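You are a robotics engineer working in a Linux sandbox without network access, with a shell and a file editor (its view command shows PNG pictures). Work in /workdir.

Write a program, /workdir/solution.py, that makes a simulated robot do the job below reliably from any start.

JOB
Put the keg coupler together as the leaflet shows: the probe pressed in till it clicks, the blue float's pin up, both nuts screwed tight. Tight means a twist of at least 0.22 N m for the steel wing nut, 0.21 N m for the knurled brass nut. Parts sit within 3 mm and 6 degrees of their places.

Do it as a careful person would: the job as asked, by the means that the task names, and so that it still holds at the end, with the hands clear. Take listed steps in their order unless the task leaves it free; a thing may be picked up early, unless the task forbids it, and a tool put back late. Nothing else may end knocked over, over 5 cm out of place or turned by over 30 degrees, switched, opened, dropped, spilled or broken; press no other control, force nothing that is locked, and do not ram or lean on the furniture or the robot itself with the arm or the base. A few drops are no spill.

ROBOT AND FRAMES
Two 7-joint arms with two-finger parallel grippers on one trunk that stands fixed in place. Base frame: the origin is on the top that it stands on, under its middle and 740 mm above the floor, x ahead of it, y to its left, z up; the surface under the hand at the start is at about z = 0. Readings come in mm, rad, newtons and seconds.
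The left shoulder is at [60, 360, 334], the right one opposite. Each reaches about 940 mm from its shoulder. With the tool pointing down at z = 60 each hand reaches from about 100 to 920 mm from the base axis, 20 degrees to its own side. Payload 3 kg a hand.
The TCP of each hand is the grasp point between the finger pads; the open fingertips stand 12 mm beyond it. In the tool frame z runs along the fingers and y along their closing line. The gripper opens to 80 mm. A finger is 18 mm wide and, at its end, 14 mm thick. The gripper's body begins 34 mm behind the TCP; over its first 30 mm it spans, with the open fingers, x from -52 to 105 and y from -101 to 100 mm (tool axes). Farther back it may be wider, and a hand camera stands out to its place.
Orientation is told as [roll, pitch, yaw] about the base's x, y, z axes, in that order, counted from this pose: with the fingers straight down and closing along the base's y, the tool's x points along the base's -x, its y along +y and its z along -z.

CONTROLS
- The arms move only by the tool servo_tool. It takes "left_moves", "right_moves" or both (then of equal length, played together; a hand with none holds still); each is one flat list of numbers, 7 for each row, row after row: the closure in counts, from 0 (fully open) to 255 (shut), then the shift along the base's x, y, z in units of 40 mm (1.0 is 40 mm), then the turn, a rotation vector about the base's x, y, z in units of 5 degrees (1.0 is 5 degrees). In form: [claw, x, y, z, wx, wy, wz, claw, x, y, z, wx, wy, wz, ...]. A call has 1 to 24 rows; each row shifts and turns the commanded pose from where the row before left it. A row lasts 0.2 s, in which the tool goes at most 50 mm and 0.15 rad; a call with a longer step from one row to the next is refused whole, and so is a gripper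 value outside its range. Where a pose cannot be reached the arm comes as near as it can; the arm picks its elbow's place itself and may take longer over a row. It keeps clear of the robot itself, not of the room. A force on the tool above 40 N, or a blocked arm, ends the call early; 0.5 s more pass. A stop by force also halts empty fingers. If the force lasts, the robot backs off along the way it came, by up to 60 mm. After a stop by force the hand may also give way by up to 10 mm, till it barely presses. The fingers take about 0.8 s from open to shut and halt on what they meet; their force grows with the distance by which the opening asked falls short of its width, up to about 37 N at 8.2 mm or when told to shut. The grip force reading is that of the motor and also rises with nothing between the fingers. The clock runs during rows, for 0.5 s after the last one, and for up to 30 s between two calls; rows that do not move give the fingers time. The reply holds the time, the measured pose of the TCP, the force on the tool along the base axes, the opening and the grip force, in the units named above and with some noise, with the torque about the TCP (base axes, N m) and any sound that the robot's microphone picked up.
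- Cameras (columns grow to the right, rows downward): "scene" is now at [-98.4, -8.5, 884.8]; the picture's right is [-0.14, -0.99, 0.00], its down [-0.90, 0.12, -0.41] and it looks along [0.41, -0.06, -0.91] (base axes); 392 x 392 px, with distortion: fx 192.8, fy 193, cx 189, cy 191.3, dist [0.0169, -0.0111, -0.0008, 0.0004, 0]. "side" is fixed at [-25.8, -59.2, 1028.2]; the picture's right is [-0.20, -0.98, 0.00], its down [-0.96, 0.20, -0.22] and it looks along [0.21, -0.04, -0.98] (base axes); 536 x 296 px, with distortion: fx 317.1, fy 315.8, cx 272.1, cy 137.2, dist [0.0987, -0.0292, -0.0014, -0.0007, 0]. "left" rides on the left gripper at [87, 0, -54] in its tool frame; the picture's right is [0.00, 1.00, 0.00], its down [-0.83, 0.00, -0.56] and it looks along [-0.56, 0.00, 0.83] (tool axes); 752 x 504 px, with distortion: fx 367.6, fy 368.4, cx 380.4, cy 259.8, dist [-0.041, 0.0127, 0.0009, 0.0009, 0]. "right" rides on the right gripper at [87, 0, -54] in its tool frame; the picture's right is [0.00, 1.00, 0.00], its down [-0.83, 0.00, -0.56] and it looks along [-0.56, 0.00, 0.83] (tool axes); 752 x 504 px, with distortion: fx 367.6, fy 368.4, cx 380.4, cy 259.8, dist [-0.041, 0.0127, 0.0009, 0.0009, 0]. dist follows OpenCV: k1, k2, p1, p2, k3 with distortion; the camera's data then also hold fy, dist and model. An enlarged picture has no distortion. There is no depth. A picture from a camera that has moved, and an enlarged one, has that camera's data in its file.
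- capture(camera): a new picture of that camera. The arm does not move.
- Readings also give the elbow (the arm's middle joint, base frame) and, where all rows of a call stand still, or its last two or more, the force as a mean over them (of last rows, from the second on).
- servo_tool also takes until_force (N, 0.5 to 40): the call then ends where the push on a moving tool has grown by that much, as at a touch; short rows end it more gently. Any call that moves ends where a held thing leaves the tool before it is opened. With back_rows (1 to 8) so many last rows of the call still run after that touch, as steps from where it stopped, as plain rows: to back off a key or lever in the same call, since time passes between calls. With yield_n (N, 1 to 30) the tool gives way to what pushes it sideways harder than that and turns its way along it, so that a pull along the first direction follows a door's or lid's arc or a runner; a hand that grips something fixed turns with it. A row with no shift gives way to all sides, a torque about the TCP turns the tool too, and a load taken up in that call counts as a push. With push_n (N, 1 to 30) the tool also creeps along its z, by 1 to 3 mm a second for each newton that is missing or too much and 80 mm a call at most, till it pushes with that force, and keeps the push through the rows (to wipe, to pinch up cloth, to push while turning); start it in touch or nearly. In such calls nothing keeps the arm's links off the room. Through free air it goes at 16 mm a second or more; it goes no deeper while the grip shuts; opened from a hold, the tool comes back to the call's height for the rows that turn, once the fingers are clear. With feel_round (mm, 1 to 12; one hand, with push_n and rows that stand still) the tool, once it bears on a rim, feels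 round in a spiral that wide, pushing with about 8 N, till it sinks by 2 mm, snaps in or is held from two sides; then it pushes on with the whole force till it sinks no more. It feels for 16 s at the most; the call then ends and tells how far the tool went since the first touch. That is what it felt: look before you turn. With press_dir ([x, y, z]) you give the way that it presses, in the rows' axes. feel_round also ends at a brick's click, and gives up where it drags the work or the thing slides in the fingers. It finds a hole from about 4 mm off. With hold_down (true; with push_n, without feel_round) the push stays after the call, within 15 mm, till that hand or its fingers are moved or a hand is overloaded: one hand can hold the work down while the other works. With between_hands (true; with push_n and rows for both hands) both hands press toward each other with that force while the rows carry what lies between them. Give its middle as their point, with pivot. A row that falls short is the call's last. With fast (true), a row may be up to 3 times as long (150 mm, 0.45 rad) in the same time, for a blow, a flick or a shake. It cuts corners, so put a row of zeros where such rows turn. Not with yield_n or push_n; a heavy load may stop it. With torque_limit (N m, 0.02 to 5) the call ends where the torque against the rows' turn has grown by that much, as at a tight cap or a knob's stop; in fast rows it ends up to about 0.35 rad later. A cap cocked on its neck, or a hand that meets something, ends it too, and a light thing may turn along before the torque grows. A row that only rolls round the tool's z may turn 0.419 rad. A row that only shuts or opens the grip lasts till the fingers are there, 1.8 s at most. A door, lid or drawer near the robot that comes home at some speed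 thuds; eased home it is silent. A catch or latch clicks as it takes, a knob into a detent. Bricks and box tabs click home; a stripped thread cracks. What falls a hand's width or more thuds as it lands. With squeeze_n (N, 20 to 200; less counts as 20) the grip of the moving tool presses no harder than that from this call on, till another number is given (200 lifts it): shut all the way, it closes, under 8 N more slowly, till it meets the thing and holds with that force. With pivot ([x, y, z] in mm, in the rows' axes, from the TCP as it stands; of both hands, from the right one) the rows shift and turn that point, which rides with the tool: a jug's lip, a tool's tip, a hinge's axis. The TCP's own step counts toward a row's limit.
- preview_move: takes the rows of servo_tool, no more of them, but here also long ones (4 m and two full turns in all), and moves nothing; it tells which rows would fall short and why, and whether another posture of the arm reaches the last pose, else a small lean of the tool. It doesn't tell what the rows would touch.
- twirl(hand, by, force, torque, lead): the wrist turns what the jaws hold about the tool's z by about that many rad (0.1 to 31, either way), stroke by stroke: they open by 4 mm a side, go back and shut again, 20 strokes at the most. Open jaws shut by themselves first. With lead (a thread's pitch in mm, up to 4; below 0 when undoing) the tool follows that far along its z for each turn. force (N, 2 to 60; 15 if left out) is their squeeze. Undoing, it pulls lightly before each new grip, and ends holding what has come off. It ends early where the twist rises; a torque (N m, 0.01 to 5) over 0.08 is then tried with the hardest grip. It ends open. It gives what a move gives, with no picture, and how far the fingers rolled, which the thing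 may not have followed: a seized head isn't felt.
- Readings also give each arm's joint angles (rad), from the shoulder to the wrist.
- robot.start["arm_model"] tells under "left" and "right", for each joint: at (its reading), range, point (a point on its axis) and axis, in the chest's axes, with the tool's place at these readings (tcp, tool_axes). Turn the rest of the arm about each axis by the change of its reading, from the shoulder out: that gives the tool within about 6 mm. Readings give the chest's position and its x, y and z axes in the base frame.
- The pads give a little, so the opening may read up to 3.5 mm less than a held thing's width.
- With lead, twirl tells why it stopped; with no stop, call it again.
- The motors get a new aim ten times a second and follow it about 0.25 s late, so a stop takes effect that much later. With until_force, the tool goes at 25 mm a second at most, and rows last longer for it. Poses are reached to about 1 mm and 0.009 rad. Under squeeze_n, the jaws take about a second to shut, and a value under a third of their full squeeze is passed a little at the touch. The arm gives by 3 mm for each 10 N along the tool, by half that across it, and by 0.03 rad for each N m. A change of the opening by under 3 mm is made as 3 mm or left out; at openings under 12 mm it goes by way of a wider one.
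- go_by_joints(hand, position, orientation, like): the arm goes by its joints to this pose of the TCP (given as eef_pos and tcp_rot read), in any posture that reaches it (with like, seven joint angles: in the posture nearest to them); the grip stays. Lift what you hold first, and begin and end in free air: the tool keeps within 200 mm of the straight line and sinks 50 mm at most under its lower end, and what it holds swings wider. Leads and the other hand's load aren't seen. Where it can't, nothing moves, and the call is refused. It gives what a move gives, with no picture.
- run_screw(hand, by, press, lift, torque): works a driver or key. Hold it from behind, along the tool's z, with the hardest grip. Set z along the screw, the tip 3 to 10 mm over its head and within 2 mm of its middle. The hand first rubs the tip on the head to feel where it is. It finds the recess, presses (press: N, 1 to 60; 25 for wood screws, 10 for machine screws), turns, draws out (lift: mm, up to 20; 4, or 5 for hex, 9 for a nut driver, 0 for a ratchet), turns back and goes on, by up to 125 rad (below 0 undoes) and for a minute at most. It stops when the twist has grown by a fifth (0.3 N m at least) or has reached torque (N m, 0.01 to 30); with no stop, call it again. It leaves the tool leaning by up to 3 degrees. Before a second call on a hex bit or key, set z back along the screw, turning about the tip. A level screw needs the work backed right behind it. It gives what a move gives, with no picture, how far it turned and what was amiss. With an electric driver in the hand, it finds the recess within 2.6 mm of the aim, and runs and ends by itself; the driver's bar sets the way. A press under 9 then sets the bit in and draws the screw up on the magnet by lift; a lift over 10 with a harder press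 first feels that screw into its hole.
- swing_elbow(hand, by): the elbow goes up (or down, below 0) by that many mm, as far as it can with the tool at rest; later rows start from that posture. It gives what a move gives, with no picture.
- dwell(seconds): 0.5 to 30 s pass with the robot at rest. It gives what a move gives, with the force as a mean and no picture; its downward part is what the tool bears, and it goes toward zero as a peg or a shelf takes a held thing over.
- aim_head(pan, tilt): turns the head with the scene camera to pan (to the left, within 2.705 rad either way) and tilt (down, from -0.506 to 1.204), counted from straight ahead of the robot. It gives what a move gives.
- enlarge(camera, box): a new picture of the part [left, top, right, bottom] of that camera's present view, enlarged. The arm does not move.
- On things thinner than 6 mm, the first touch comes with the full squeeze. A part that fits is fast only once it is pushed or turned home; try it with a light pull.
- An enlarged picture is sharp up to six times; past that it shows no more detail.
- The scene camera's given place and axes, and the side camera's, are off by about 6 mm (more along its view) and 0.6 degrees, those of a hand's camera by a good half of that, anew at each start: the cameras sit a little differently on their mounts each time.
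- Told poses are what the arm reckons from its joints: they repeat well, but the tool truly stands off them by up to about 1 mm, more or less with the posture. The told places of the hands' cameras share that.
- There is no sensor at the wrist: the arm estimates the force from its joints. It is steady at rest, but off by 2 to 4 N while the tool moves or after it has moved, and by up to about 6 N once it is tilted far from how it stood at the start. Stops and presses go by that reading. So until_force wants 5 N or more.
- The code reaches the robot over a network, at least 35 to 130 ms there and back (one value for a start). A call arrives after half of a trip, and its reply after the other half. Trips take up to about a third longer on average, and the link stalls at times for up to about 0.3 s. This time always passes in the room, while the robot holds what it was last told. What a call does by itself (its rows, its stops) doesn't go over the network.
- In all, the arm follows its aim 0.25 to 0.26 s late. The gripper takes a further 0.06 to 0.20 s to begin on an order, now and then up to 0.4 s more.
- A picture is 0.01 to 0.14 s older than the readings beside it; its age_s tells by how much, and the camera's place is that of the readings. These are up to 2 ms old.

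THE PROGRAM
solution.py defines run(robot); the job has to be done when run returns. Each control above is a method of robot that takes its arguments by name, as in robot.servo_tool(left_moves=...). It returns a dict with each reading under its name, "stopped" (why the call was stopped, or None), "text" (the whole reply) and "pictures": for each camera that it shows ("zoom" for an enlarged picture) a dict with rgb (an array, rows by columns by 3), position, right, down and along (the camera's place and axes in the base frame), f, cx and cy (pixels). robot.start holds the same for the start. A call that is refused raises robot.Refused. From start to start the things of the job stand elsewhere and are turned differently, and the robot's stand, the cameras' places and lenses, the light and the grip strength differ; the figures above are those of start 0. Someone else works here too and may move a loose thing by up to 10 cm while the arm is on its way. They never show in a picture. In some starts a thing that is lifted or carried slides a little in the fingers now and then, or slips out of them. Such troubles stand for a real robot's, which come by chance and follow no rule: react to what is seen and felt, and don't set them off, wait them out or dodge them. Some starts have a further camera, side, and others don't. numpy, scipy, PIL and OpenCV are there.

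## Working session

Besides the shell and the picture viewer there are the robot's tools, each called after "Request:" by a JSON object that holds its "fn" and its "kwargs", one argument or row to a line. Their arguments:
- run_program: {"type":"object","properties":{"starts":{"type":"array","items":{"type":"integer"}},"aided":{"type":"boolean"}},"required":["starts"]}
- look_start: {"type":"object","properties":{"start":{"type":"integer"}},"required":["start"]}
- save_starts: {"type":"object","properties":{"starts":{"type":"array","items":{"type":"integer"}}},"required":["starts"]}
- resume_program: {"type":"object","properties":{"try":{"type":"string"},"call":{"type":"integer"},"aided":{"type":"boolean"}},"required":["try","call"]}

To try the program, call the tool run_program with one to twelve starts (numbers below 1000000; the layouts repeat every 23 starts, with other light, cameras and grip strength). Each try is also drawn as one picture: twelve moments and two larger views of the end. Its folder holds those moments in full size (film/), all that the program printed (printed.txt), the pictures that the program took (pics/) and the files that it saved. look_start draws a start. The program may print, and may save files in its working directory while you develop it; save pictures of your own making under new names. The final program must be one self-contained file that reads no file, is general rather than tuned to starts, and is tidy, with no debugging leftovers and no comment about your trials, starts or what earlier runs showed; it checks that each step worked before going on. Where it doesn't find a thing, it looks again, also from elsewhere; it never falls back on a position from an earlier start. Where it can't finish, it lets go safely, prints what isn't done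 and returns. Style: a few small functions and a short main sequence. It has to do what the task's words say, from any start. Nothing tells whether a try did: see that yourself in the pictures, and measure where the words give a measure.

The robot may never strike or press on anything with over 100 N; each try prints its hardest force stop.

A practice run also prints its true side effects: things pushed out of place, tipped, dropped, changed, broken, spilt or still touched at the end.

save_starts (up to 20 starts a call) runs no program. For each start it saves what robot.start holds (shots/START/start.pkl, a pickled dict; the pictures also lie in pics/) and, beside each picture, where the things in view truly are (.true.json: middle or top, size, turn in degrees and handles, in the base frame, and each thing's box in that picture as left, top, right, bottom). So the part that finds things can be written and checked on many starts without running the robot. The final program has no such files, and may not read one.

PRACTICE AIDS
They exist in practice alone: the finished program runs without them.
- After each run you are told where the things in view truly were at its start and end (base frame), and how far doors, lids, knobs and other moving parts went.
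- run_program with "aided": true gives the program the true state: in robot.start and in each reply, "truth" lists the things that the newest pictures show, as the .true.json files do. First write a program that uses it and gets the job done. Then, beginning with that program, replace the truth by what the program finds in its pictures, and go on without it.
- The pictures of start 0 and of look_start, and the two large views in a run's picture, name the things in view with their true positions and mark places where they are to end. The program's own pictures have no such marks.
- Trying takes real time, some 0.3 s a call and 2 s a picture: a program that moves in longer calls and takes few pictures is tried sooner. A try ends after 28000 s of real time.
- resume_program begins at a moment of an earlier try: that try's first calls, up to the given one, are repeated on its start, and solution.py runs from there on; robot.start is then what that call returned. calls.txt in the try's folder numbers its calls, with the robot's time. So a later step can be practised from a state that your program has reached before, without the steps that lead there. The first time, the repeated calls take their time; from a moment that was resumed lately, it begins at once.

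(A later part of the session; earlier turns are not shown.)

```bash
cd /workdir/runs; head -30 030_start3/moves.txt | cut -c1-200; echo; head -14 030_start7/moves.txt | cut -c1-200; cd /workdir/dev; cat sim.py base.py e_plan.py par show.py logs.py tw res x_res.py
```

```text
c1 1 r0.7 move<recover<attempt l [482.1, -55.2, 387.3] w79.9 F[0.1, 0.0, 0.0] Mz-0.02 
c2 2 r0.5 move<recover<attempt r [484.1, -466.4, 300.0] w79.9 F[0.3, 0.6, -0.2] Mz0.0 
c3 4 r0.8 move<prepare<attempt l [330.0, -55.3, 369.9] w79.9 F[0.0, 1.2, 0.7] Mz-0.06 
c4 6 r1.2 move<prepare<attempt r [331.0, -466.0, 370.0] w79.9 F[-1.7, -0.6, -0.6] Mz-0.05 
c5 7 r0.9 move<recover<attempt l [330.2, -55.3, 370.0] w79.9 F[-0.1, 1.2, 0.6] Mz-0.08 
c6 9 r1.1 move<recover<attempt r [330.1, -466.0, 369.8] w79.9 F[-1.5, -0.4, -0.5] Mz-0.05 
c7 10 r0.5 move<open<survey r [330.2, -466.1, 369.9] w79.9 F[-1.5, -0.4, -0.4] Mz-0.07 
c8 11 r0.7 move<recover<attempt l [330.2, -55.3, 370.0] w79.9 F[0.0, 1.2, 0.4] Mz-0.09 
c9 12 r0.6 move<recover<attempt r [330.2, -466.1, 369.9] w79.9 F[-1.5, -0.4, -0.5] Mz-0.04 
c10 13 r0.7 move<open<survey r [330.2, -466.1, 369.9] w79.9 F[-1.4, -0.4, -0.5] Mz-0.05 
c11 14 r0.9 move<recover<attempt l [330.2, -55.3, 370.0] w79.9 F[0.0, 1.1, 0.6] Mz-0.08 
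c12 15 r0.8 move<recover<attempt r [330.2, -466.1, 369.9] w79.9 F[-1.4, -0.4, -0.5] Mz-0.06 
c13 16 r0.8 move<open<survey r [330.2, -466.1, 369.9] w79.9 F[-1.4, -0.4, -0.5] Mz-0.07 
c14 17 r0.5 move<recover<attempt l [330.2, -55.3, 370.0] w79.9 F[0.1, 1.1, 0.6] Mz-0.07 
c15 18 r0.7 move<recover<attempt r [330.2, -466.1, 369.9] w79.9 F[-1.5, -0.3, -0.5] Mz-0.06 
c16 19 r0.5 move<open<survey r [330.2, -466.1, 369.9] w79.9 F[-1.4, -0.4, -0.5] Mz-0.07 
c17 20 r0.9 travel<go<survey r [333.8, -403.4, 369.2] w79.9 F[0.5, 0.4, 0.5] Mz-0.06 
c18 22 r0.7 travel<go<survey r [341.9, -308.4, 477.5] w79.9 F[0.8, 2.2, 0.6] Mz-0.09 
c19 24 r1.5 travel<go<survey r [354.8, -284.7, 481.4] w79.9 F[0.2, 0.5, 0.8] Mz0.03 
c20 25 r0.9 travel<go<survey r [372.3, -325.5, 366.4] w79.9 F[-1.4, 1.4, 0.8] Mz0.07 
c21 26 r0.7 move<recover<attempt l [330.4, -55.3, 370.0] w79.9 F[-0.2, 1.1, 0.6] Mz-0.08 
c22 27 r0.6 move<recover<attempt r [372.2, -325.4, 366.3] w79.9 F[-1.5, 0.8, 1.0] Mz0.08 
c23 28 r0.6 move<open<survey r [372.2, -325.4, 366.3] w79.9 F[-1.5, 0.7, 1.0] Mz0.07 
c24 29 r0.8 move<recover<attempt l [330.3, -55.3, 370.0] w79.9 F[0.0, 1.2, 0.5] Mz-0.08 
c25 30 r1.3 move<recover<attempt r [372.2, -325.4, 366.3] w79.9 F[-1.4, 0.8, 1.0] Mz0.07 
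c26 31 r0.8 move<open<survey r [372.2, -325.4, 366.3] w79.9 F[-1.5, 0.8, 1.0] Mz0.07 
c27 32 r0.8 move<recover<attempt l [330.4, -55.3, 370.0] w79.9 F[-0.1, 1.2, 0.5] Mz-0.09 
c28 33 r0.8 move<recover<attempt r [372.2, -325.4, 366.3] w79.9 F[-1.5, 0.7, 1.0] Mz0.07 
c29 34 r0.9 move<open<survey r [372.2, -325.4, 366.3] w79.9 F[-1.4, 0.7, 1.0] Mz0.07 
c30 35 r1.0 move<recover<attempt l [330.3, -55.3, 370.0] w79.9 F[0.0, 1.1, 0.5] Mz-0.08 

c1 1 r0.7 move<recover<attempt l [410.7, 5.6, 374.5] w80.2 F[-0.1, 0.0, 0.1] Mz0.01 
c2 2 r0.8 move<recover<attempt r [369.9, -485.7, 364.6] w80.2 F[0.0, -0.1, 0.0] Mz-0.01 
c3 3 r0.8 move<prepare<attempt l [330.1, 5.5, 370.8] w80.2 F[0.0, -0.8, 1.4] Mz0.02 
c4 4 r0.7 move<prepare<attempt r [329.9, -485.4, 369.7] w80.2 F[-0.2, 0.7, -0.7] Mz-0.07 
c5 5 r0.8 move<recover<attempt l [330.6, 5.3, 370.5] w80.2 F[-0.6, -0.6, 1.0] Mz0.03 
c6 6 r0.6 move<recover<attempt r [329.7, -485.5, 370.0] w80.2 F[-0.5, 0.5, -0.6] Mz-0.03 
c7 7 r1.0 move<open<survey r [329.7, -485.5, 370.0] w80.2 F[-0.4, 0.5, -0.6] Mz-0.03 
c8 8 r0.9 move<recover<attempt l [330.6, 5.3, 370.5] w80.2 F[-0.7, -0.6, 1.0] Mz0.03 
c9 9 r0.9 move<recover<attempt r [329.7, -485.5, 370.0] w80.2 F[-0.4, 0.4, -0.5] Mz-0.03 
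c10 10 r0.7 move<open<survey r [329.7, -485.5, 370.0] w80.2 F[-0.4, 0.4, -0.5] Mz-0.03 
c11 10 r1.0 move<recover<attempt l [330.6, 5.3, 370.5] w80.2 F[-0.6, -0.5, 1.0] Mz0.03 
c12 12 r0.7 move<recover<attempt r [329.7, -485.5, 370.0] w80.2 F[-0.2, 0.5, -0.4] Mz-0.03 
c13 12 r2.1 move<open<survey r [329.7, -485.5, 370.0] w80.2 F[-0.4, 0.4, -0.7] Mz-0.03 
c14 14 r1.5 travel<go<survey r [330.1, -230.1, 370.2] w80.2 F[-0.8, 0.2, -0.4] Mz-0.05 
# offline stand-in robot for planning tests
exec(open('/workdir/dev/base.py').read()); exec(open('/workdir/dev/p4.py').read())
PO=pickle.load(open('/workdir/data/poses.pkl','rb'))
class FakeRobot:
    def __init__(s,k):
        import os
        s.start=pickle.load(open(f'/workdir/shots/{k}/start.pkl','rb'))
def bench(s):
    b=Bench(FakeRobot(s)); pl=pickle.load(open(f'/workdir/data/places{s}.pkl','rb')); tr=load(s)['truth']
    t=tr['leaflet']
    b.places={COUPLER:pl['coupler'],POST:pl['post'],LEAFLET:pose([*t['centre'][:2],0],turn(UP,t['yaw']+90)),HOLDERS[0]:pl['h0'],HOLDERS[1]:pl['h1']}
    for p,n in zip(PARTS,['steel probe','blue check float','black seal','steel hose tail','steel wing nut','red gas valve','brass hose tail','knurled brass nut']):
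        t=tr[n]; T=PO.get((s,n),pl.get(n))
        if T is None or abs(T[2,2])>0.95:
            T=pose(t['centre'],turn(UP,t['yaw'])@turn([1,0,0],180*(t['tilt']>120)))@pose(-(10 if p is WING_NUT else p.length/2)*UP)
        b.places[p]=T
    return b
import pickle,time,sys,numpy as np
sys.path.insert(0,'/workdir/dev')
from mont import mont
exec(''.join(open('/workdir/dev/'+f).read() for f in ('p1.py','p2.py','p2b.py','p3.py')))
np.set_printoptions(precision=2,suppress=True,linewidth=200)
def told(c):
    return pose(c['position'],Rotation.from_matrix(np.stack([c['right'],c['down'],c['along']],1)).as_matrix())
def load(s): return pickle.load(open(f'/workdir/data/{s}.pkl','rb'))
def get(d,cam,tag): return [c for c in d['log'] if c['cam']==cam and c['tag']==tag]
def draw(view,items,gain=1.0,scale=1,rot=True,text=None):
    im=np.clip((np.exp(view.logs)-20)[...,::-1]*gain,0,255).astype(np.uint8).copy()
    if scale!=1: im=cv2.resize(im,None,fx=scale,fy=scale,interpolation=cv2.INTER_CUBIC)
    for k,(sh,T) in enumerate(items):
        for u,v in (view.project(sh.outline(T,view.eye)[0])+0.5)*scale-0.5:
            cv2.circle(im,(int(u*16),int(v*16)),14,[(0,255,0),(255,0,255),(255,255,0),(0,255,255)][k%4],-1,cv2.LINE_AA,4)
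    if rot: im=im[::-1,::-1].copy()
    if text: cv2.putText(im,text,(5,22),0,0.7,(0,255,255),2)
    return im

FING=pickle.load(open('/workdir/data/fing.pkl','rb'))[1]
def view_of(s,c): return View(c,c['tool']@np.linalg.inv(FING[s,c['cam']])@CAMERA_MOUNT,[apply(c['tool'],k) for k in finger_covers(c['width'])])
exec(open('/workdir/dev/sim.py').read())
for s in map(int,sys.argv[1:]):
    b=bench(s); out=[]; t=time.time()
    b.places[BORE]=b.places[COUPLER]; b.places[PORT]=b.places[COUPLER]@pose([0,-60,0])
    for h in b.hands:
        h.q=PARKED; h.tool=h.chain.forward(PARKED[None])[0][0]
    first=dict(b.places)
    for p in PARTS:
        c,h,w,q=b.plan_to_take(p); n=p.name.split()[-1]; S=SEATS[p]; seat=shifted(b.places[S.socket],S.height*UP)
        if c>9 and p is not PROBE:
            keep=b.places; b.places=dict(first); n+='(early %.0f)'%b.plan_to_take(p)[0]; b.places=keep
        if h is None: out.append(n+' NONE')
        else:
            G=np.linalg.inv(w.tools[-1])@turned(b.places[p],w.turn,apply(w.tools[-1],p.depth*UP))
            lean=np.degrees(np.arctan2(G[0,2],-G[2,2]))
            gap=hand_gaps(w.tools,w.width,b.things(p)).min()
            del b.places[p]; h.part,h.grip,h.width=p,G,w.thickness-1
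            c2,h2,w2,_=b.plan([h],b.ways_to_put(h,seat))
            put='put %.0f'%c2
            if h2 is None:
                c2,h2,w2,_=b.plan([h],b.ways_to_lay(h)); put='LAY %.0f'%c2
                if h2: put+=' t%d'%tilt_of(w2.tools[-1]@G)
            h.part=None
            if c>7 or c2>9 or p is PROBE: out.append('%s %.0f %s h%d l%d s%d w%d g%d %s'%(n,c,h.name[0],np.linalg.inv(G)[2,3],lean,w.turn,w.width-w.thickness,gap,put))
        b.places[p]=shifted(b.places[S.socket],(S.home or S.height)*UP)
    print(s,round(time.time()-t),' | '.join(out),flush=True)
#!/bin/bash
export OMP_NUM_THREADS=1; (python3 $1 0 2 4 6 8 10 12 14 16 18 20 22 > /tmp/a.txt 2>&1 &  python3 $1 1 3 5 7 9 11 13 15 17 19 21 > /tmp/b.txt 2>&1; wait); sort -n -s /tmp/a.txt /tmp/b.txt
# show.py run idx...  : montage of logged pictures with noted poses
exec(open('/workdir/dev/logs.py').read())
log=runlog(sys.argv[1])['log']; raw='r' in sys.argv
ims=[]
for i in [int(a) for a in sys.argv[2:] if a!='r']:
    c=log[i]; best={}
    for n,T,sh,who in c.get('fits',[]):
        if n not in best or sh>=best[n][1] or who=='sits': best[n]=(T,sh)
    ims.append(draw(V(c),[(eval(n),T) for n,(T,_) in best.items() if not raw],1.3,text=str(i)))
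mont(ims,min(len(ims),3 if len(ims)<=9 else 4),(600 if len(ims)<=6 else 500) if len(ims)<=9 else 420)
exec(open('/workdir/dev/base.py').read())
import glob
class Refused(Exception): pass
def runlog(r): return pickle.load(open(glob.glob('/workdir/runs/%s*'%r)[0]+'/log.pkl','rb'))
def V(c):
    c=dict(c,rgb=cv2.imdecode(c['rgb'],1)) if c['rgb'].ndim<3 else c
    return View(c,c['tool']@c['mount'],[apply(c['tool'],k) for k in finger_covers(c['width'])])
#!/bin/sh
# tw RUN from to : compact moves
awk -v a=$2 -v b=$3 '{c=substr($1,2)+0} c>=a && c<=b' /workdir/runs/$1/moves.txt | tr -d '[],' | awk '{printf "%s z%s %s F %d %d %d %s %s\n", $1,$8,$9,substr($10,2),$11,$12,$13,($14=="heard:"?$15:$14)}' | paste - - - 
#!/bin/sh
# res RUN CALL STEP PART
cd /workdir/dev; d=$(cd ../runs; ls -d $1*); echo "RESUME=['$d/c$2.pkl',('$3','$4')]" > /tmp/res.py; shift 4; ./mk x_log.py /tmp/res.py x_res.py "$@"
@wrap(Job,'__init__')
def w(f,b,robot):
    f(b,robot); restore(b,RESUME[0])
@wrap(Job,'attempt')
def w(f,b,step,*parts):
    if RESUME[1]:
        if (step.__name__,*[NAMES[p] for p in parts])!=RESUME[1]: return True
        RESUME[1]=None
    return f(b,step,*parts)
```

```bash
cd /workdir/runs; grep -v find_part 030_start0/notes.txt | head -75 | cut -c1-220
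```

```text
[0 c0] STEP prepare t 0
[0 c4] STEP mount PROBE t 5.0
[28 c47] find_sockets loc PORT [ 329.7 -109.9    0.5][0. 0. 1.] d[ 0.7  1.4 -0.1] v2 0.48 p0.87 
[30 c54] find_sockets loc BORE [329.8 -50.2   0.4][0. 0. 1.] d[ 0.6  1.  -0.1] v2 0.56 p0.82 
[30 c54] plan take L 7.48 [ 264.9 -143.4   24.7][ 0.  0. -1.] w 36.0 t 0.0
[32 c63] take loc PROBE [276.3 -72.4  18.3][-0.17 -0.98  0.05] d[-0.9 -0.8  0.1] v2 0.66 p0.91 err[0.1 0.3 0.3] tilt87
[32 c66] TROUBLE something is in the way of the fingers
[32 c66] RETRY mount PROBE t 120.1
[46 c94] plan take L 18.28 [ 265.  -156.8   25.9][-0.01  0.24 -0.97] w 35.15 t 12.29
[46 c97] REFUSED go_by_joints travel<go<approach it found no way there; nothing moved left [244.04 236.   496.06] [-0.69 -0.15  0.65  2.74  1.23  2.96 -1.16] from [-0.2  -0.14  0.43  2.48  0.77  2.27 -0.37] [ 0.02 -0.9  
[48 c105] take loc PROBE [276.1 -72.4  18.3][-0.17 -0.98  0.05] d[-2.1  0.4 -0.9] v2 0.65 p0.90 err[-0.   0.3  0.3] tilt87
[49 c112] grip PROBE L [-80.2   0.   28. ][ 0.95 -0.   -0.32] d[ 0.2 -0.2  0.4] bias 1.77 w 21.8 [0.52, 0.56] err[-3.  -2.4  0.8] tilt87
[49 c112] plan put L 1.6 [328.9 -50.7 129.4][ 0.89  0.33 -0.32] w 31.8 t 0
[50 c119] grip PROBE L [-78.9  -0.9  39. ][ 0.9   0.01 -0.43] d[-0.6 -0.4  6.2] bias 1.77 w 21.7 [0.48, 0.54] err[ 6.4 -1.1 -0. ] tilt5
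[50 c119] plan put L 0.61 [330.3 -51.1 132.5][-0.58  0.69 -0.43] w 31.7 t 0
[51 c124] grip PROBE L [-78.4  -1.6  39.9][ 0.9   0.02 -0.44] d[ 0.2 -0.3  0.4] bias 1.2 w 21.7 [0.5, 0.53] err[-2.4  5.5 -0.4] tilt9
[51 c165] TROUBLE it does not go in
[51 c165] insert PROBE entry 96.0 depth 41.5 off [1.2 2. ] foot 97.52 calls 41
[51 c165] RETRY mount PROBE t 287.7
[51 c167] plan lay L 1.66 [483.2 195.   19.4][-0.34 -0.12 -0.93] w 35.7 t 0
[51 c178] plan take L 4.46 [469.6 190.5  20.9][-0.16 -0.06 -0.98] w 36.0 t 0.0
[53 c185] take loc PROBE [396.3 167.2  10.3][0.96 0.28 0.07] d[-3.4 -1.5 -1.6] v2 0.64 p0.91 err[-0.5 -0.2  0.4] tilt86
[54 c192] grip PROBE L [-70.2  -0.5  21.9][ 0.96  0.01 -0.27] d[-0.1 -0.1 -0.1] bias 1.24 w 21.8 [0.66, 0.66] err[1.3 0.6 0.8] tilt86
[54 c192] plan put L 2.73 [327.5 -50.6 118. ][ 0.95  0.17 -0.27] w 31.8 t 0
[54 c193] POSTURE off 0.28 travel<go<approach
[55 c198] grip PROBE L [-70.2  -0.7  21.7][ 0.96  0.01 -0.26] d[-0.1 -0.1 -0.1] bias 1.39 w 21.8 [0.67, 0.67] err[-0.5 -0.2  0.6] tilt0
[55 c206] insert PROBE entry 96.0 depth 41.5 off [-0.1 -0.3] foot 42.22 calls 8
[57 c217] sits fit PROBE.crown [329.5 -49.9  41.4][ 0.   -0.01  1.  ] d[-0.  0.  0.] v2 0.57 p0.93 err[-0.4 -0.1  0.4] tilt0
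[57 c217] STEP press PROBE t 375.8
[57 c219] plan push L 0.04 [329.8 -50.2 140.4][ 0.  0. -1.] w 0 t 0
[57 c224] EVENT move<push<press heard: snap
[59 c232] sits fit PROBE.crown [329.8 -49.9  40.8][ 0. -0.  1.] d[0. 0. 0.] v2 0.58 p0.92 err[-0.1  0.   0.8] tilt0
[59 c232] STEP mount FLOAT t 399.8
[59 c234] plan take R 1.76 [149.  152.9  21.2][ 0.  0. -1.] w 25.4 t 0.0
[61 c245] take loc FLOAT [150.2 154.4   0.5][0. 0. 1.] d[1.2 1.4 0.3] v2 0.48 p0.87 err[0.2 0.4 0.5] tilt0
[62 c252] grip FLOAT R [ 0.  -0.1 20.7][-0.02  0.   -1.  ] d[0.  0.5 0. ] bias -0.98 w 10.1 [0.46, 0.47] err[0.6 0.3 0.1] tilt0
[62 c252] plan put R 5.65 [330.1 -50.4 140.2][-0.01  0.02 -1.  ] w 20.1 t 0
[64 c258] check_base fit PROBE.crown [329.8 -49.8  40.7][ 0.01 -0.    1.  ] d[ 0.2  0.  -0.1] v2 0.47 p0.85 err[0.  0.1 0.7] tilt0
[65 c259] grip FLOAT R [-0.  -0.3 20.7][-0.02  0.01 -1.  ] d[-0.  -0.1 -0. ] bias -0.67 w 10.1 [0.39, 0.4] err[0.2 0.4 0.1] tilt1
[65 c263] insert FLOAT entry 124.7 depth 116.5 off [-0.5  0.1] foot 115.95 calls 4
[67 c277] float 0.85
[67 c277] STEP mount SEAL t 471.1
[67 c279] plan take R 4.7 [262.8 145.5  40.4][ 0.  0. -1.] w 32.0 t 0.0
[69 c290] take loc SEAL [263.4 146.9  25.9][0. 0. 1.] d[ 0.6  1.5 -0.5] v2 0.38 p0.87 err[ 0.4 -0.1  0.4] tilt0
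[70 c297] grip SEAL R [ 0.   0.3 14.2][-0.02 -0.11 -0.99] d[-0.3  0.2 -0.3] bias -0.43 w 17.5 [0.49, 0.48] err[-0.8 -0.3  0. ] tilt7
[70 c297] plan put R 5.22 [330.7 -48.7 141.1][-0.05 -0.1  -0.99] w 27.5 t 0
[72 c303] check_base fit PROBE.crown [330.4 -49.8  41.1][-0.  0.  1.] d[0.2 0.2 0.4] v2 0.46 p0.79 err[0.3 0.3 1.1] tilt0
[73 c304] grip SEAL R [-0.   0.3 14.1][-0.02 -0.11 -0.99] d[-0.1  0.  -0.1] bias -0.53 w 17.5 [0.61, 0.61] err[ 0.6 -0.8  0.8] tilt1
[73 c308] insert SEAL entry 125.11 depth 124.0 off [0.4 0.2] foot 123.88 calls 4
[75 c321] sits fit SEAL [329.5 -49.4 123.4][-0.   -0.14  0.99] d[ 0.1 -0.   0.8] v2 0.55 p0.93 err[-0.5  0.3  0.9] tilt7
[75 c321] NOT SEATED SEAL
[75 c321] plan push L 1.71 [330.3 -49.7 144.6][ 0.  0. -1.] w 0 t 0
[77 c334] sits fit SEAL [329.7 -49.8 122. ][-0.03 -0.02  1.  ] d[-0.   0.   0.1] v2 0.52 p0.93 err[-0.3  0.2  0.5] tilt0
[77 c334] STEP mount STEEL_TAIL t 560.2
[77 c336] plan take L 30.66 [262.8 145.1  40.5][ 0.86  0.14 -0.5 ] w 33.6 t 0.0
[77 c337] TROUBLE no free way for the left arm
[77 c337] RETRY mount STEEL_TAIL t 573.3
[77 c339] plan take R 31.83 [267.  148.2  39.9][-0.43 -0.7  -0.56] w 26.6 t 0.0
[79 c351] take loc STEEL_TAIL [263.5 144.1  43.9][ 0. -0. -1.] d[-1.9 -1.4 -0.1] v2 0.12 p0.95 err[ 27.5 405.1 -21.1] tilt0
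[79 c351] TROUBLE it is not where it was
[79 c351] RETRY mount STEEL_TAIL t 608.2
[95 c377] plan take L 3.06 [ 237.4 -260.3   55. ][ 0.  0. -1.] w 24.0 t 0.0
[97 c386] take loc STEEL_TAIL [ 235.8 -261.2   21.8][0. 0. 1.] d[-1.6 -0.9 -0.3] v2 0.58 p0.69 err[-0.2 -0.2  0.8] tilt0
[98 c393] grip STEEL_TAIL L [ 0.2  0.1 33.2][ 0. -0. -1.] d[0.1 0.6 0.2] bias -0.24 w 8.7 [0.63, 0.64] err[-0.1  0.3  1.2] tilt0
[98 c393] plan put L 0.44 [329.5 -50.  159.2][-0.  0. -1.] w 18.7 t 0
[100 c400] check_base fit SEAL [329.7 -49.7 122. ][ 0.01 -0.05  1.  ] d[ 0.1 -0.  -0. ] v2 0.54 p0.91 err[-0.3  0.2  0.5] tilt0
[101 c401] grip STEEL_TAIL L [ 0.2  0.  33.2][ 0.  0. -1.] d[ 0. -0.  0.] bias -0.21 w 8.7 [0.56, 0.56] err[ 0.  -0.6  0.6] tilt0
[101 c405] insert STEEL_TAIL entry 126.96 depth 123.0 off [ 0.1 -0.3] foot 123.07 calls 4
[101 c408] POSTURE off 0.2 travel<go<approach
[103 c415] sits fit STEEL_TAIL.crown [329.9 -49.8 123.1][-0. -0.  1.] d[-0. -0. -0.] v2 0.49 p0.49 err[-0.1  0.1  1.1] tilt0
[103 c415] STEP mount WING_NUT t 724.1
[103 c417] plan take R 8.55 [469.9  34.3  19.4][ 0.13 -0.12 -0.98] w 44.0 t 0.0
[104 c426] take loc WING_NUT [469.   35.5   1.4][0. 0. 1.] d[-1.8  2.  -0.1] v1 0.5 p0.77 err[0.  0.5 0.2] tilt0
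[105 c433] grip WING_NUT R [ 1.9 -0.2 18.2][-0.18  0.   -0.98] d[0.3 0.2 0.4] bias -0.36 w 28.6 [0.48, 0.48] err[-0.7  1.   0.3] tilt0
[105 c433] plan put R 2.65 [328.7 -49.2 142.3][ 0.16 -0.07 -0.98] w 38.6 t 0
```

```bash
cd /workdir/runs; grep find_part 030_start0/notes.txt | cut -c1-200 | head -70; cd ../dev; OMP_NUM_THREADS=1 python3 show.py 030_start0 48 49 50 53 54
```

```text
[9 c21] find_part loc PROBE [ 260.1 -193.1    8.2][0.13 0.99 0.05] d[ 0.4 -3.6 -0.7] v1 0.18 p0.45 err[ -3.4 -37.5  -9.7] tilt87
[9 c21] find_part loc PROBE [ 264.5 -147.6    0. ][0. 0. 1.] d[-0.7  0.4  0. ] v1 0.2 p0.76 err[ -4.5 -33.6  22. ] tilt87
[10 c22] find_part loc PROBE [364.  -47.7  15.9][-0.03  0.99  0.1 ] d[-7.2 -9.  -0. ] v1 0.21 p0.81 err[ 93.8 108.    0.3] tilt87
[10 c22] find_part loc PROBE [351.8 -10.1   8. ][0. 0. 1.] d[-18.3 -13.1   0. ] v1 0.13 p0.84 err[ 82.8 103.9  30. ] tilt87
[11 c23] find_part loc PROBE [615.5 -21.7  -0. ][0. 0. 1.] d[0. 0. 0.] v1 0.0 p0.00 err[346.5  92.3  22. ] tilt87
[11 c23] find_part loc PROBE [573.6 -21.7  10.1][1.   0.   0.07] d[0. 0. 0.] v1 0.0 p0.00 err[346.5  92.3  -7. ] tilt87
[12 c24] find_part loc PROBE [267.3 -99.9  -0.1][0. 0. 1.] d[ 0.1  0.6 -0. ] v1 0.1 p0.65 err[-1.7 14.1 21.9] tilt87
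[12 c24] find_part loc PROBE [277.1 -71.5  18.3][-0.17 -0.98  0.05] d[  2.9 -12.5   7.2] v1 0.46 p0.77 err[1.1 1.1 0.2] tilt87
[13 c25] find_part loc FLOAT [150.2 153.6   0.8][0. 0. 1.] d[ 0.4  0.1 -0. ] v1 0.56 p0.67 err[ 0.2 -0.4  0.8] tilt0
[13 c25] find_part loc FLOAT [141.9 153.7   5.5][ 1.   -0.    0.01] d[ 5.1  0.2 -0.1] v1 0.17 p0.35 err[ 4.9 -0.3 -7.4] tilt0
[14 c26] find_part loc SEAL [263.3 146.1  26.2][0. 0. 1.] d[0.6 0.1 0. ] v1 0.56 p0.83 err[ 0.3 -0.9  0.7] tilt0
[15 c27] find_part loc STEEL_TAIL [ 237.2 -260.8   20.8][0. 0. 1.] d[0.6 0.9 0. ] v1 0.66 p0.77 err[ 1.2  0.2 -0.2] tilt0
[15 c27] find_part loc STEEL_TAIL [ 206.  -271.5    9.6][ 0.99 -0.15 -0.08] d[ -8.9 -13.2   0.4] v1 0.19 p0.77 err[ -8.4 -13.9 -35. ] tilt0
[15 c27] find_part loc STEEL_TAIL [ 238.  -257.7   44. ][ 0.  0. -1.] d[ 1.5  4.  -0. ] v1 0.27 p0.69 err[  2.    3.3 -21. ] tilt0
[16 c28] find_part loc WING_NUT [469.   33.8   1.5][0. 0. 1.] d[ 0.8  0.3 -0. ] v1 0.6 p0.84 err[ 0.  -1.2  0.3] tilt0
[16 c28] find_part loc WING_NUT [469.7  33.4  17.5][ 0. -0. -1.] d[ 1.5 -0.1  0. ] v1 0.36 p0.84 err[ 0.7 -1.6 -1.2] tilt0
[17 c29] find_part loc VALVE [ 137.3 -186.6    1.2][0. 0. 1.] d[ 1.9  1.3 -0. ] v1 0.69 p0.85 err[1.3 0.4 1.2] tilt0
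[17 c29] find_part loc VALVE [ 134.2 -187.4   20. ][ 0. -0. -1.] d[-1.2  0.4  0. ] v1 0.27 p0.83 err[-1.8 -0.4  0. ] tilt0
[17 c29] find_part loc VALVE [ 122.1 -198.6    2.1][0.66 0.62 0.43] d[-6.7 -4.6 -0.1] v1 0.25 p0.59 err[-7.4 -5.4 -3.6] tilt0
[18 c30] find_part loc BRASS_TAIL [ 229.6 -310.2   20.6][0. 0. 1.] d[0.2 0.2 0. ] v1 0.64 p0.75 err[ 1.6 -0.2  0.3] tilt0
[18 c30] find_part loc BRASS_TAIL [ 231.5 -298.8   10.9][-0.19 -0.97 -0.17] d[-1.4 -6.5  0.1] v1 0.16 p0.53 err[ -0.1  -6.9 -31.2] tilt0
[18 c30] find_part loc BRASS_TAIL [ 229.6 -309.6   37.5][ 0. -0. -1.] d[ 0.3  0.8 -0. ] v1 0.19 p0.66 err[  1.6   0.4 -20.3] tilt0
[19 c31] find_part loc BRASS_NUT [ 238.8 -127.6    2.1][0. 0. 1.] d[1.3 0.6 0. ] v1 0.1 p0.01 err[0.8 0.4 1.8] tilt0
[19 c31] find_part loc BRASS_NUT [ 237.7 -127.2   19.5][ 0.  0. -1.] d[0.2 1.  0. ] v1 0.04 p0.02 err[-0.3  0.8 -0.2] tilt0
[19 c31] find_part loc BRASS_NUT [ 245.9 -142.2   15.6][0.04 1.   0.02] d[ 8.9 -4.2  0.3] v1 0.15 p0.16 err[ 8.4 -4.4  5.8] tilt0
[20 c32] find_part loc BRASS_NUT [ 299.9 -420.3   -0. ][0. 0. 1.] d[ 1.7  0.9 -0. ] v1 0.07 p0.17 err[  61.9 -292.3   -0.3] tilt0
[20 c32] find_part loc BRASS_NUT [ 300.5 -421.5   19.5][ 0. -0. -1.] d[ 2.3 -0.4 -0. ] v1 0.06 p0.17 err[  62.5 -293.5   -0.3] tilt0
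[20 c32] find_part loc BRASS_NUT [ 299.8 -427.9   14.8][-0.  1.  0.] d[ 1.6  3.  -0.7] v1 0.09 p0.17 err[  61.8 -290.2    4.8] tilt0
[21 c33] find_part loc BRASS_NUT [ 238.8 -127.6   22.2][ 0. -0. -1.] d[ 1.3  0.  -0. ] v1 0.07 p0.02 err[0.8 0.4 2.5] tilt0
[21 c33] find_part loc BRASS_NUT [ 238.7 -127.5    0. ][0. 0. 1.] d[1.1 0.1 0. ] v1 0.1 p0.02 err[ 0.7  0.5 -0.2] tilt0
[21 c33] find_part loc BRASS_NUT [ 246.3 -142.2   15.8][0.04 1.   0.02] d[ 9.2 -4.8  0.5] v1 0.13 p0.15 err[ 8.7 -4.5  6. ] tilt0
[22 c34] find_part loc BRASS_NUT [ 237.7 -127.1   18.8][ 0. -0. -1.] d[0.1 0.1 0. ] v1 0.04 p0.02 err[-0.3  0.9 -1. ] tilt0
[22 c34] find_part loc BRASS_NUT [ 238.7 -127.5    0. ][0. 0. 1.] d[ 1.  -0.3  0. ] v1 0.1 p0.02 err[ 0.7  0.5 -0.2] tilt0
[22 c34] find_part loc BRASS_NUT [ 246.1 -143.    14.9][0.13 0.99 0.02] d[ 9.8 -6.2 -0.4] v1 0.13 p0.16 err[ 9.4 -5.4  5.1] tilt0
[23 c35] find_part loc BRASS_NUT [ 245.4 -143.4   12.5][0.18 0.98 0.01] d[ 4.6  4.7 -0.4] v1 0.11 p0.16 err[ 9.1 -5.8  2.7] tilt0
[23 c35] find_part loc BRASS_NUT [ 238.7 -127.5    0. ][0. 0. 1.] d[-3.9 11.   0. ] v1 0.1 p0.02 err[ 0.7  0.5 -0.2] tilt0
[23 c35] find_part loc BRASS_NUT [ 238.7 -127.5   19.5][ 0.  0. -1.] d[-3.9 11.   0. ] v1 0.06 p0.02 err[ 0.7  0.5 -0.2] tilt0
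[24 c36] find_part loc BRASS_NUT [ 304.3 -417.9   14.7][1.   0.07 0.04] d[1.5 0.3 0.7] v1 0.09 p0.18 err[  76.  -289.2    5.1] tilt0
[24 c36] find_part loc BRASS_NUT [ 302.8 -420.3   -0. ][0. 0. 1.] d[-9.7 -2.8 -0. ] v1 0.07 p0.18 err[  64.8 -292.3   -0.3] tilt0
[24 c36] find_part loc BRASS_NUT [ 302.9 -421.2   19.5][ 0.  0. -1.] d[-9.7 -3.6 -0. ] v1 0.06 p0.18 err[  64.9 -293.2   -0.3] tilt0
[25 c37] find_part loc BRASS_NUT [297.2 -37.    8.2][0. 0. 1.] d[-2.7 -1.2 -0. ] v1 0.11 p0.23 err[59.2 91.   7.9] tilt0
[25 c37] find_part loc BRASS_NUT [297.5 -36.5  27.5][ 0.  0. -1.] d[-2.4 -0.7  0. ] v1 0.08 p0.19 err[59.5 91.5  7.8] tilt0
[25 c37] find_part loc BRASS_NUT [311.  -30.   24.6][-1.   -0.   -0.08] d[1.4 5.8 0.3] v1 0.19 p0.22 err[63.3 98.  13.8] tilt0
[26 c38] find_part loc BRASS_NUT [305.8 -87.7   8.5][0. 0. 1.] d[ 0.5 -0.4 -0. ] v1 0.0 p0.00 err[67.8 40.3  8.3] tilt0
[26 c38] find_part loc BRASS_NUT [314.2 -93.3  27.5][ 0. -0. -1.] d[ 8.9 -5.9  0. ] v1 0.0 p0.00 err[76.2 34.7  7.8] tilt0
[26 c38] find_part loc BRASS_NUT [291.7 -86.8  23. ][1.   0.   0.08] d[-3.9  0.6  0.3] v1 0.02 p0.00 err[63.4 41.3 13.8] tilt0
[37 c85] find_part loc PROBE [ 257.4 -193.6    8.3][0.16 0.98 0.11] d[-1.5 -4.3  0.3] v1 0.19 p0.45 err[ -4.7 -38.4  -7.2] tilt87
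[37 c85] find_part loc PROBE [ 266. -148.   -0.][0. 0. 1.] d[ 0.2  0.1 -0. ] v1 0.17 p0.72 err[ -3. -34.  22.] tilt87
[38 c86] find_part loc PROBE [329.7  13.6  14.4][-0.99  0.03  0.13] d[-0.9  6.8 -1.2] v1 0.21 p0.69 err[ 19.  128.7  -0.2] tilt87
[38 c86] find_part loc PROBE [307.4  16.7   8. ][0. 0. 1.] d[18.5  8.8 -0. ] v1 0.09 p0.80 err[ 38.4 130.7  30. ] tilt87
[39 c87] find_part loc PROBE [ 272.  -101.7    8.3][0. 0. 1.] d[-0.1  0.8 -0. ] v1 0.12 p0.62 err[ 3.  12.3 30.3] tilt87
[39 c87] find_part loc PROBE [277.8 -72.7  18.9][-0.16 -0.99  0.05] d[ -1.  -11.6   0.3] v1 0.54 p0.76 err[ 2.  -0.1  1.2] tilt87
[40 c88] find_part loc FLOAT [149.  152.9   0.2][0. 0. 1.] d[-1.2  0.7 -0. ] v1 0.51 p0.59 err[-1.  -1.1  0.2] tilt0
[40 c88] find_part loc FLOAT [160.3 148.8   6.1][-0.95  0.3   0.01] d[-2.3  0.5  0.5] v1 0.19 p0.46 err[-2.1 -1.3 -6.8] tilt0
[41 c89] find_part loc SEAL [262.8 145.5  26.3][0. 0. 1.] d[0.2 0.  0. ] v1 0.55 p0.83 err[-0.2 -1.5  0.8] tilt0
[42 c90] find_part loc STEEL_TAIL [264.  145.5  22.1][0. 0. 1.] d[0.7 0.4 0. ] v1 0.28 p0.85 err[ 28.  406.5   1.1] tilt0
[42 c90] find_part loc STEEL_TAIL [243.5 122.8  10.9][ 0.53  0.84 -0.1 ] d[-8.1 -3.7  1.1] v1 0.22 p0.86 err[ 19.1 402.4 -34.2] tilt0
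[42 c90] find_part loc STEEL_TAIL [265.4 145.5  44. ][ 0. -0. -1.] d[2.1 0.4 0. ] v1 0.42 p0.85 err[ 29.4 406.5 -21. ] tilt0
[43 c91] find_part loc WING_NUT [468.8  33.3   1.8][0. 0. 1.] d[0.5 0.1 0. ] v1 0.65 p0.89 err[-0.2 -1.7  0.5] tilt0
[43 c91] find_part loc WING_NUT [469.4  32.9  17.5][ 0. -0. -1.] d[ 1.1 -0.2  0. ] v1 0.39 p0.90 err[ 0.4 -2.1 -1.2] tilt0
[44 c92] find_part loc VALVE [ 138.4 -188.     0.5][0. 0. 1.] d[ 5.   2.6 -0. ] v1 0.72 p0.87 err[ 2.4 -1.   0.5] tilt0
[44 c92] find_part loc VALVE [ 131.4 -190.7   20. ][ 0.  0. -1.] d[-2.  -0.1  0. ] v1 0.37 p0.82 err[-4.6 -3.7  0. ] tilt0
[44 c92] find_part loc VALVE [ 119.  -194.3    2.9][0.86 0.28 0.42] d[-5.7 -0.9  0.5] v1 0.3 p0.76 err[-8.3 -4.5 -2.9] tilt0
[45 c93] find_part loc BRASS_TAIL [ 231.  -311.2   20.8][0. 0. 1.] d[-0.  -0.5 -0. ] v1 0.65 p0.73 err[ 3.  -1.2  0.6] tilt0
[45 c93] find_part loc BRASS_TAIL [ 232.4 -306.2   11.3][-0.41 -0.89 -0.18] d[ -6.4 -12.2   0.3] v1 0.2 p0.67 err[ -3.3 -12.9 -31.1] tilt0
[45 c93] find_part loc BRASS_TAIL [ 232.3 -308.7   37.5][ 0. -0. -1.] d[ 1.3  2.  -0. ] v1 0.25 p0.54 err[  4.3   1.3 -20.3] tilt0
[46 c94] find_part loc BRASS_NUT [ 240.  -128.6    2.6][0. 0. 1.] d[ 3.3  1.2 -0. ] v1 0.59 p0.62 err[ 2.  -0.6  2.4] tilt0
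[46 c94] find_part loc BRASS_NUT [ 239.5 -128.7   19.5][ 0.  0. -1.] d[2.8 1.1 0. ] v1 0.41 p0.65 err[ 1.5 -0.7 -0.2] tilt0
[46 c94] find_part loc BRASS_NUT [ 247.  -141.8   15.8][-0.19  0.98 -0.  ] d[ 8.5 -2.4  0.3] v1 0.18 p0.47 err[ 7.1 -4.3  5.8] tilt0
[84 c366] find_part loc STEEL_TAIL [ 237.4 -260.3   22. ][0. 0. 1.] d[0.3 0.4 0. ] v1 0.61 p0.75 err[1.4 0.7 1. ] tilt0
```

View /tmp/m.png

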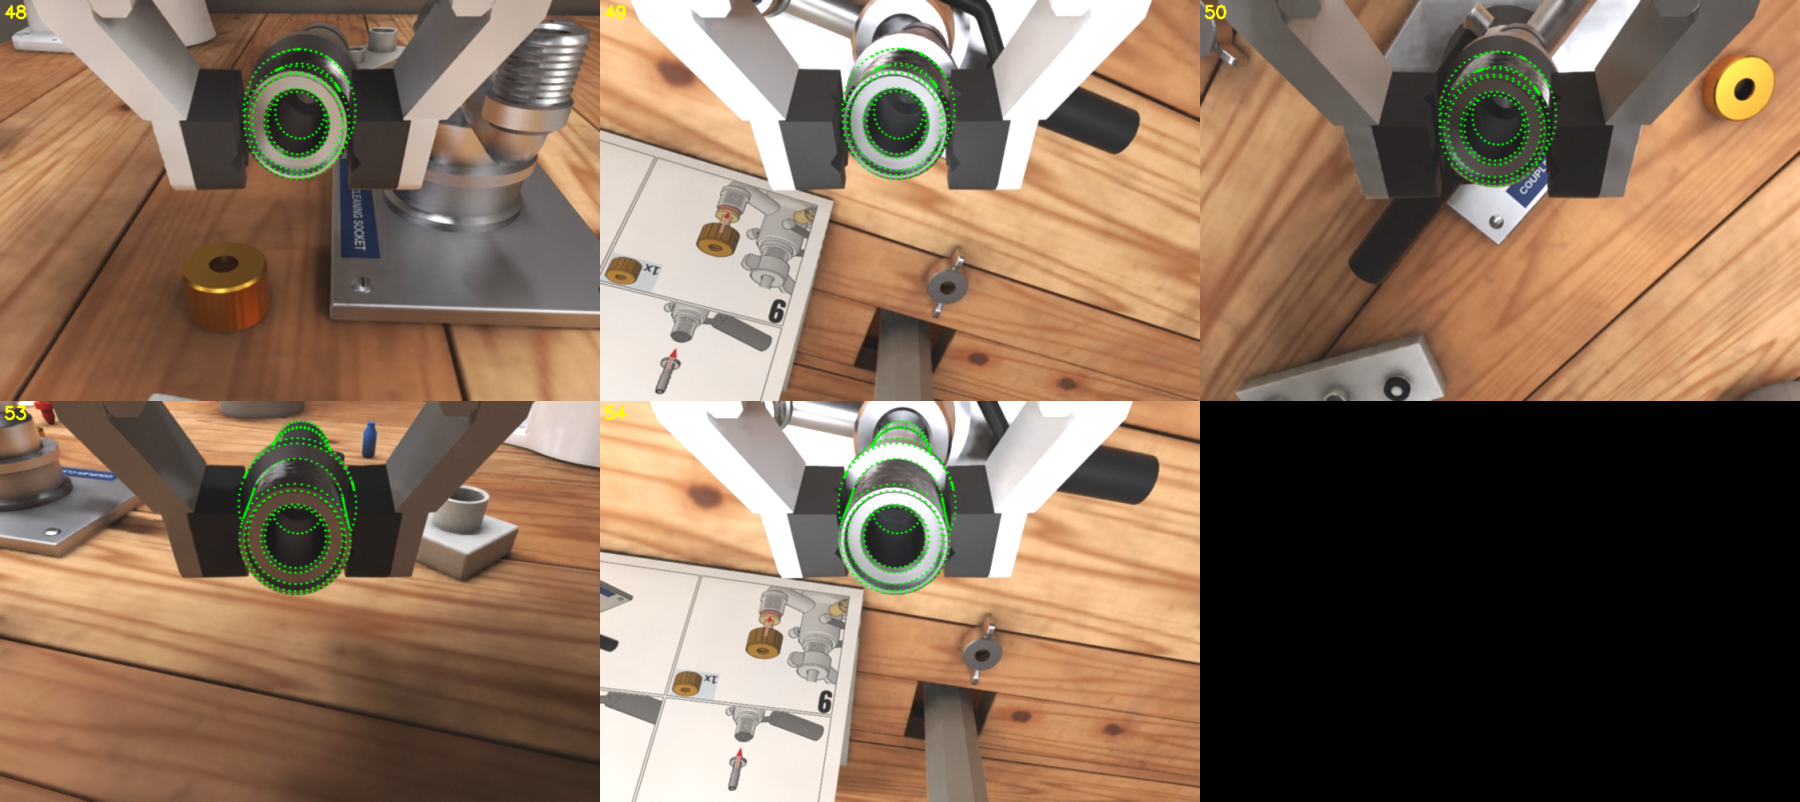

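```bash
cd /workdir/dev; OMP_NUM_THREADS=1 python3 show.py 030_start0 18 45 41 14 8 11 r
```

```text
(no output)
```

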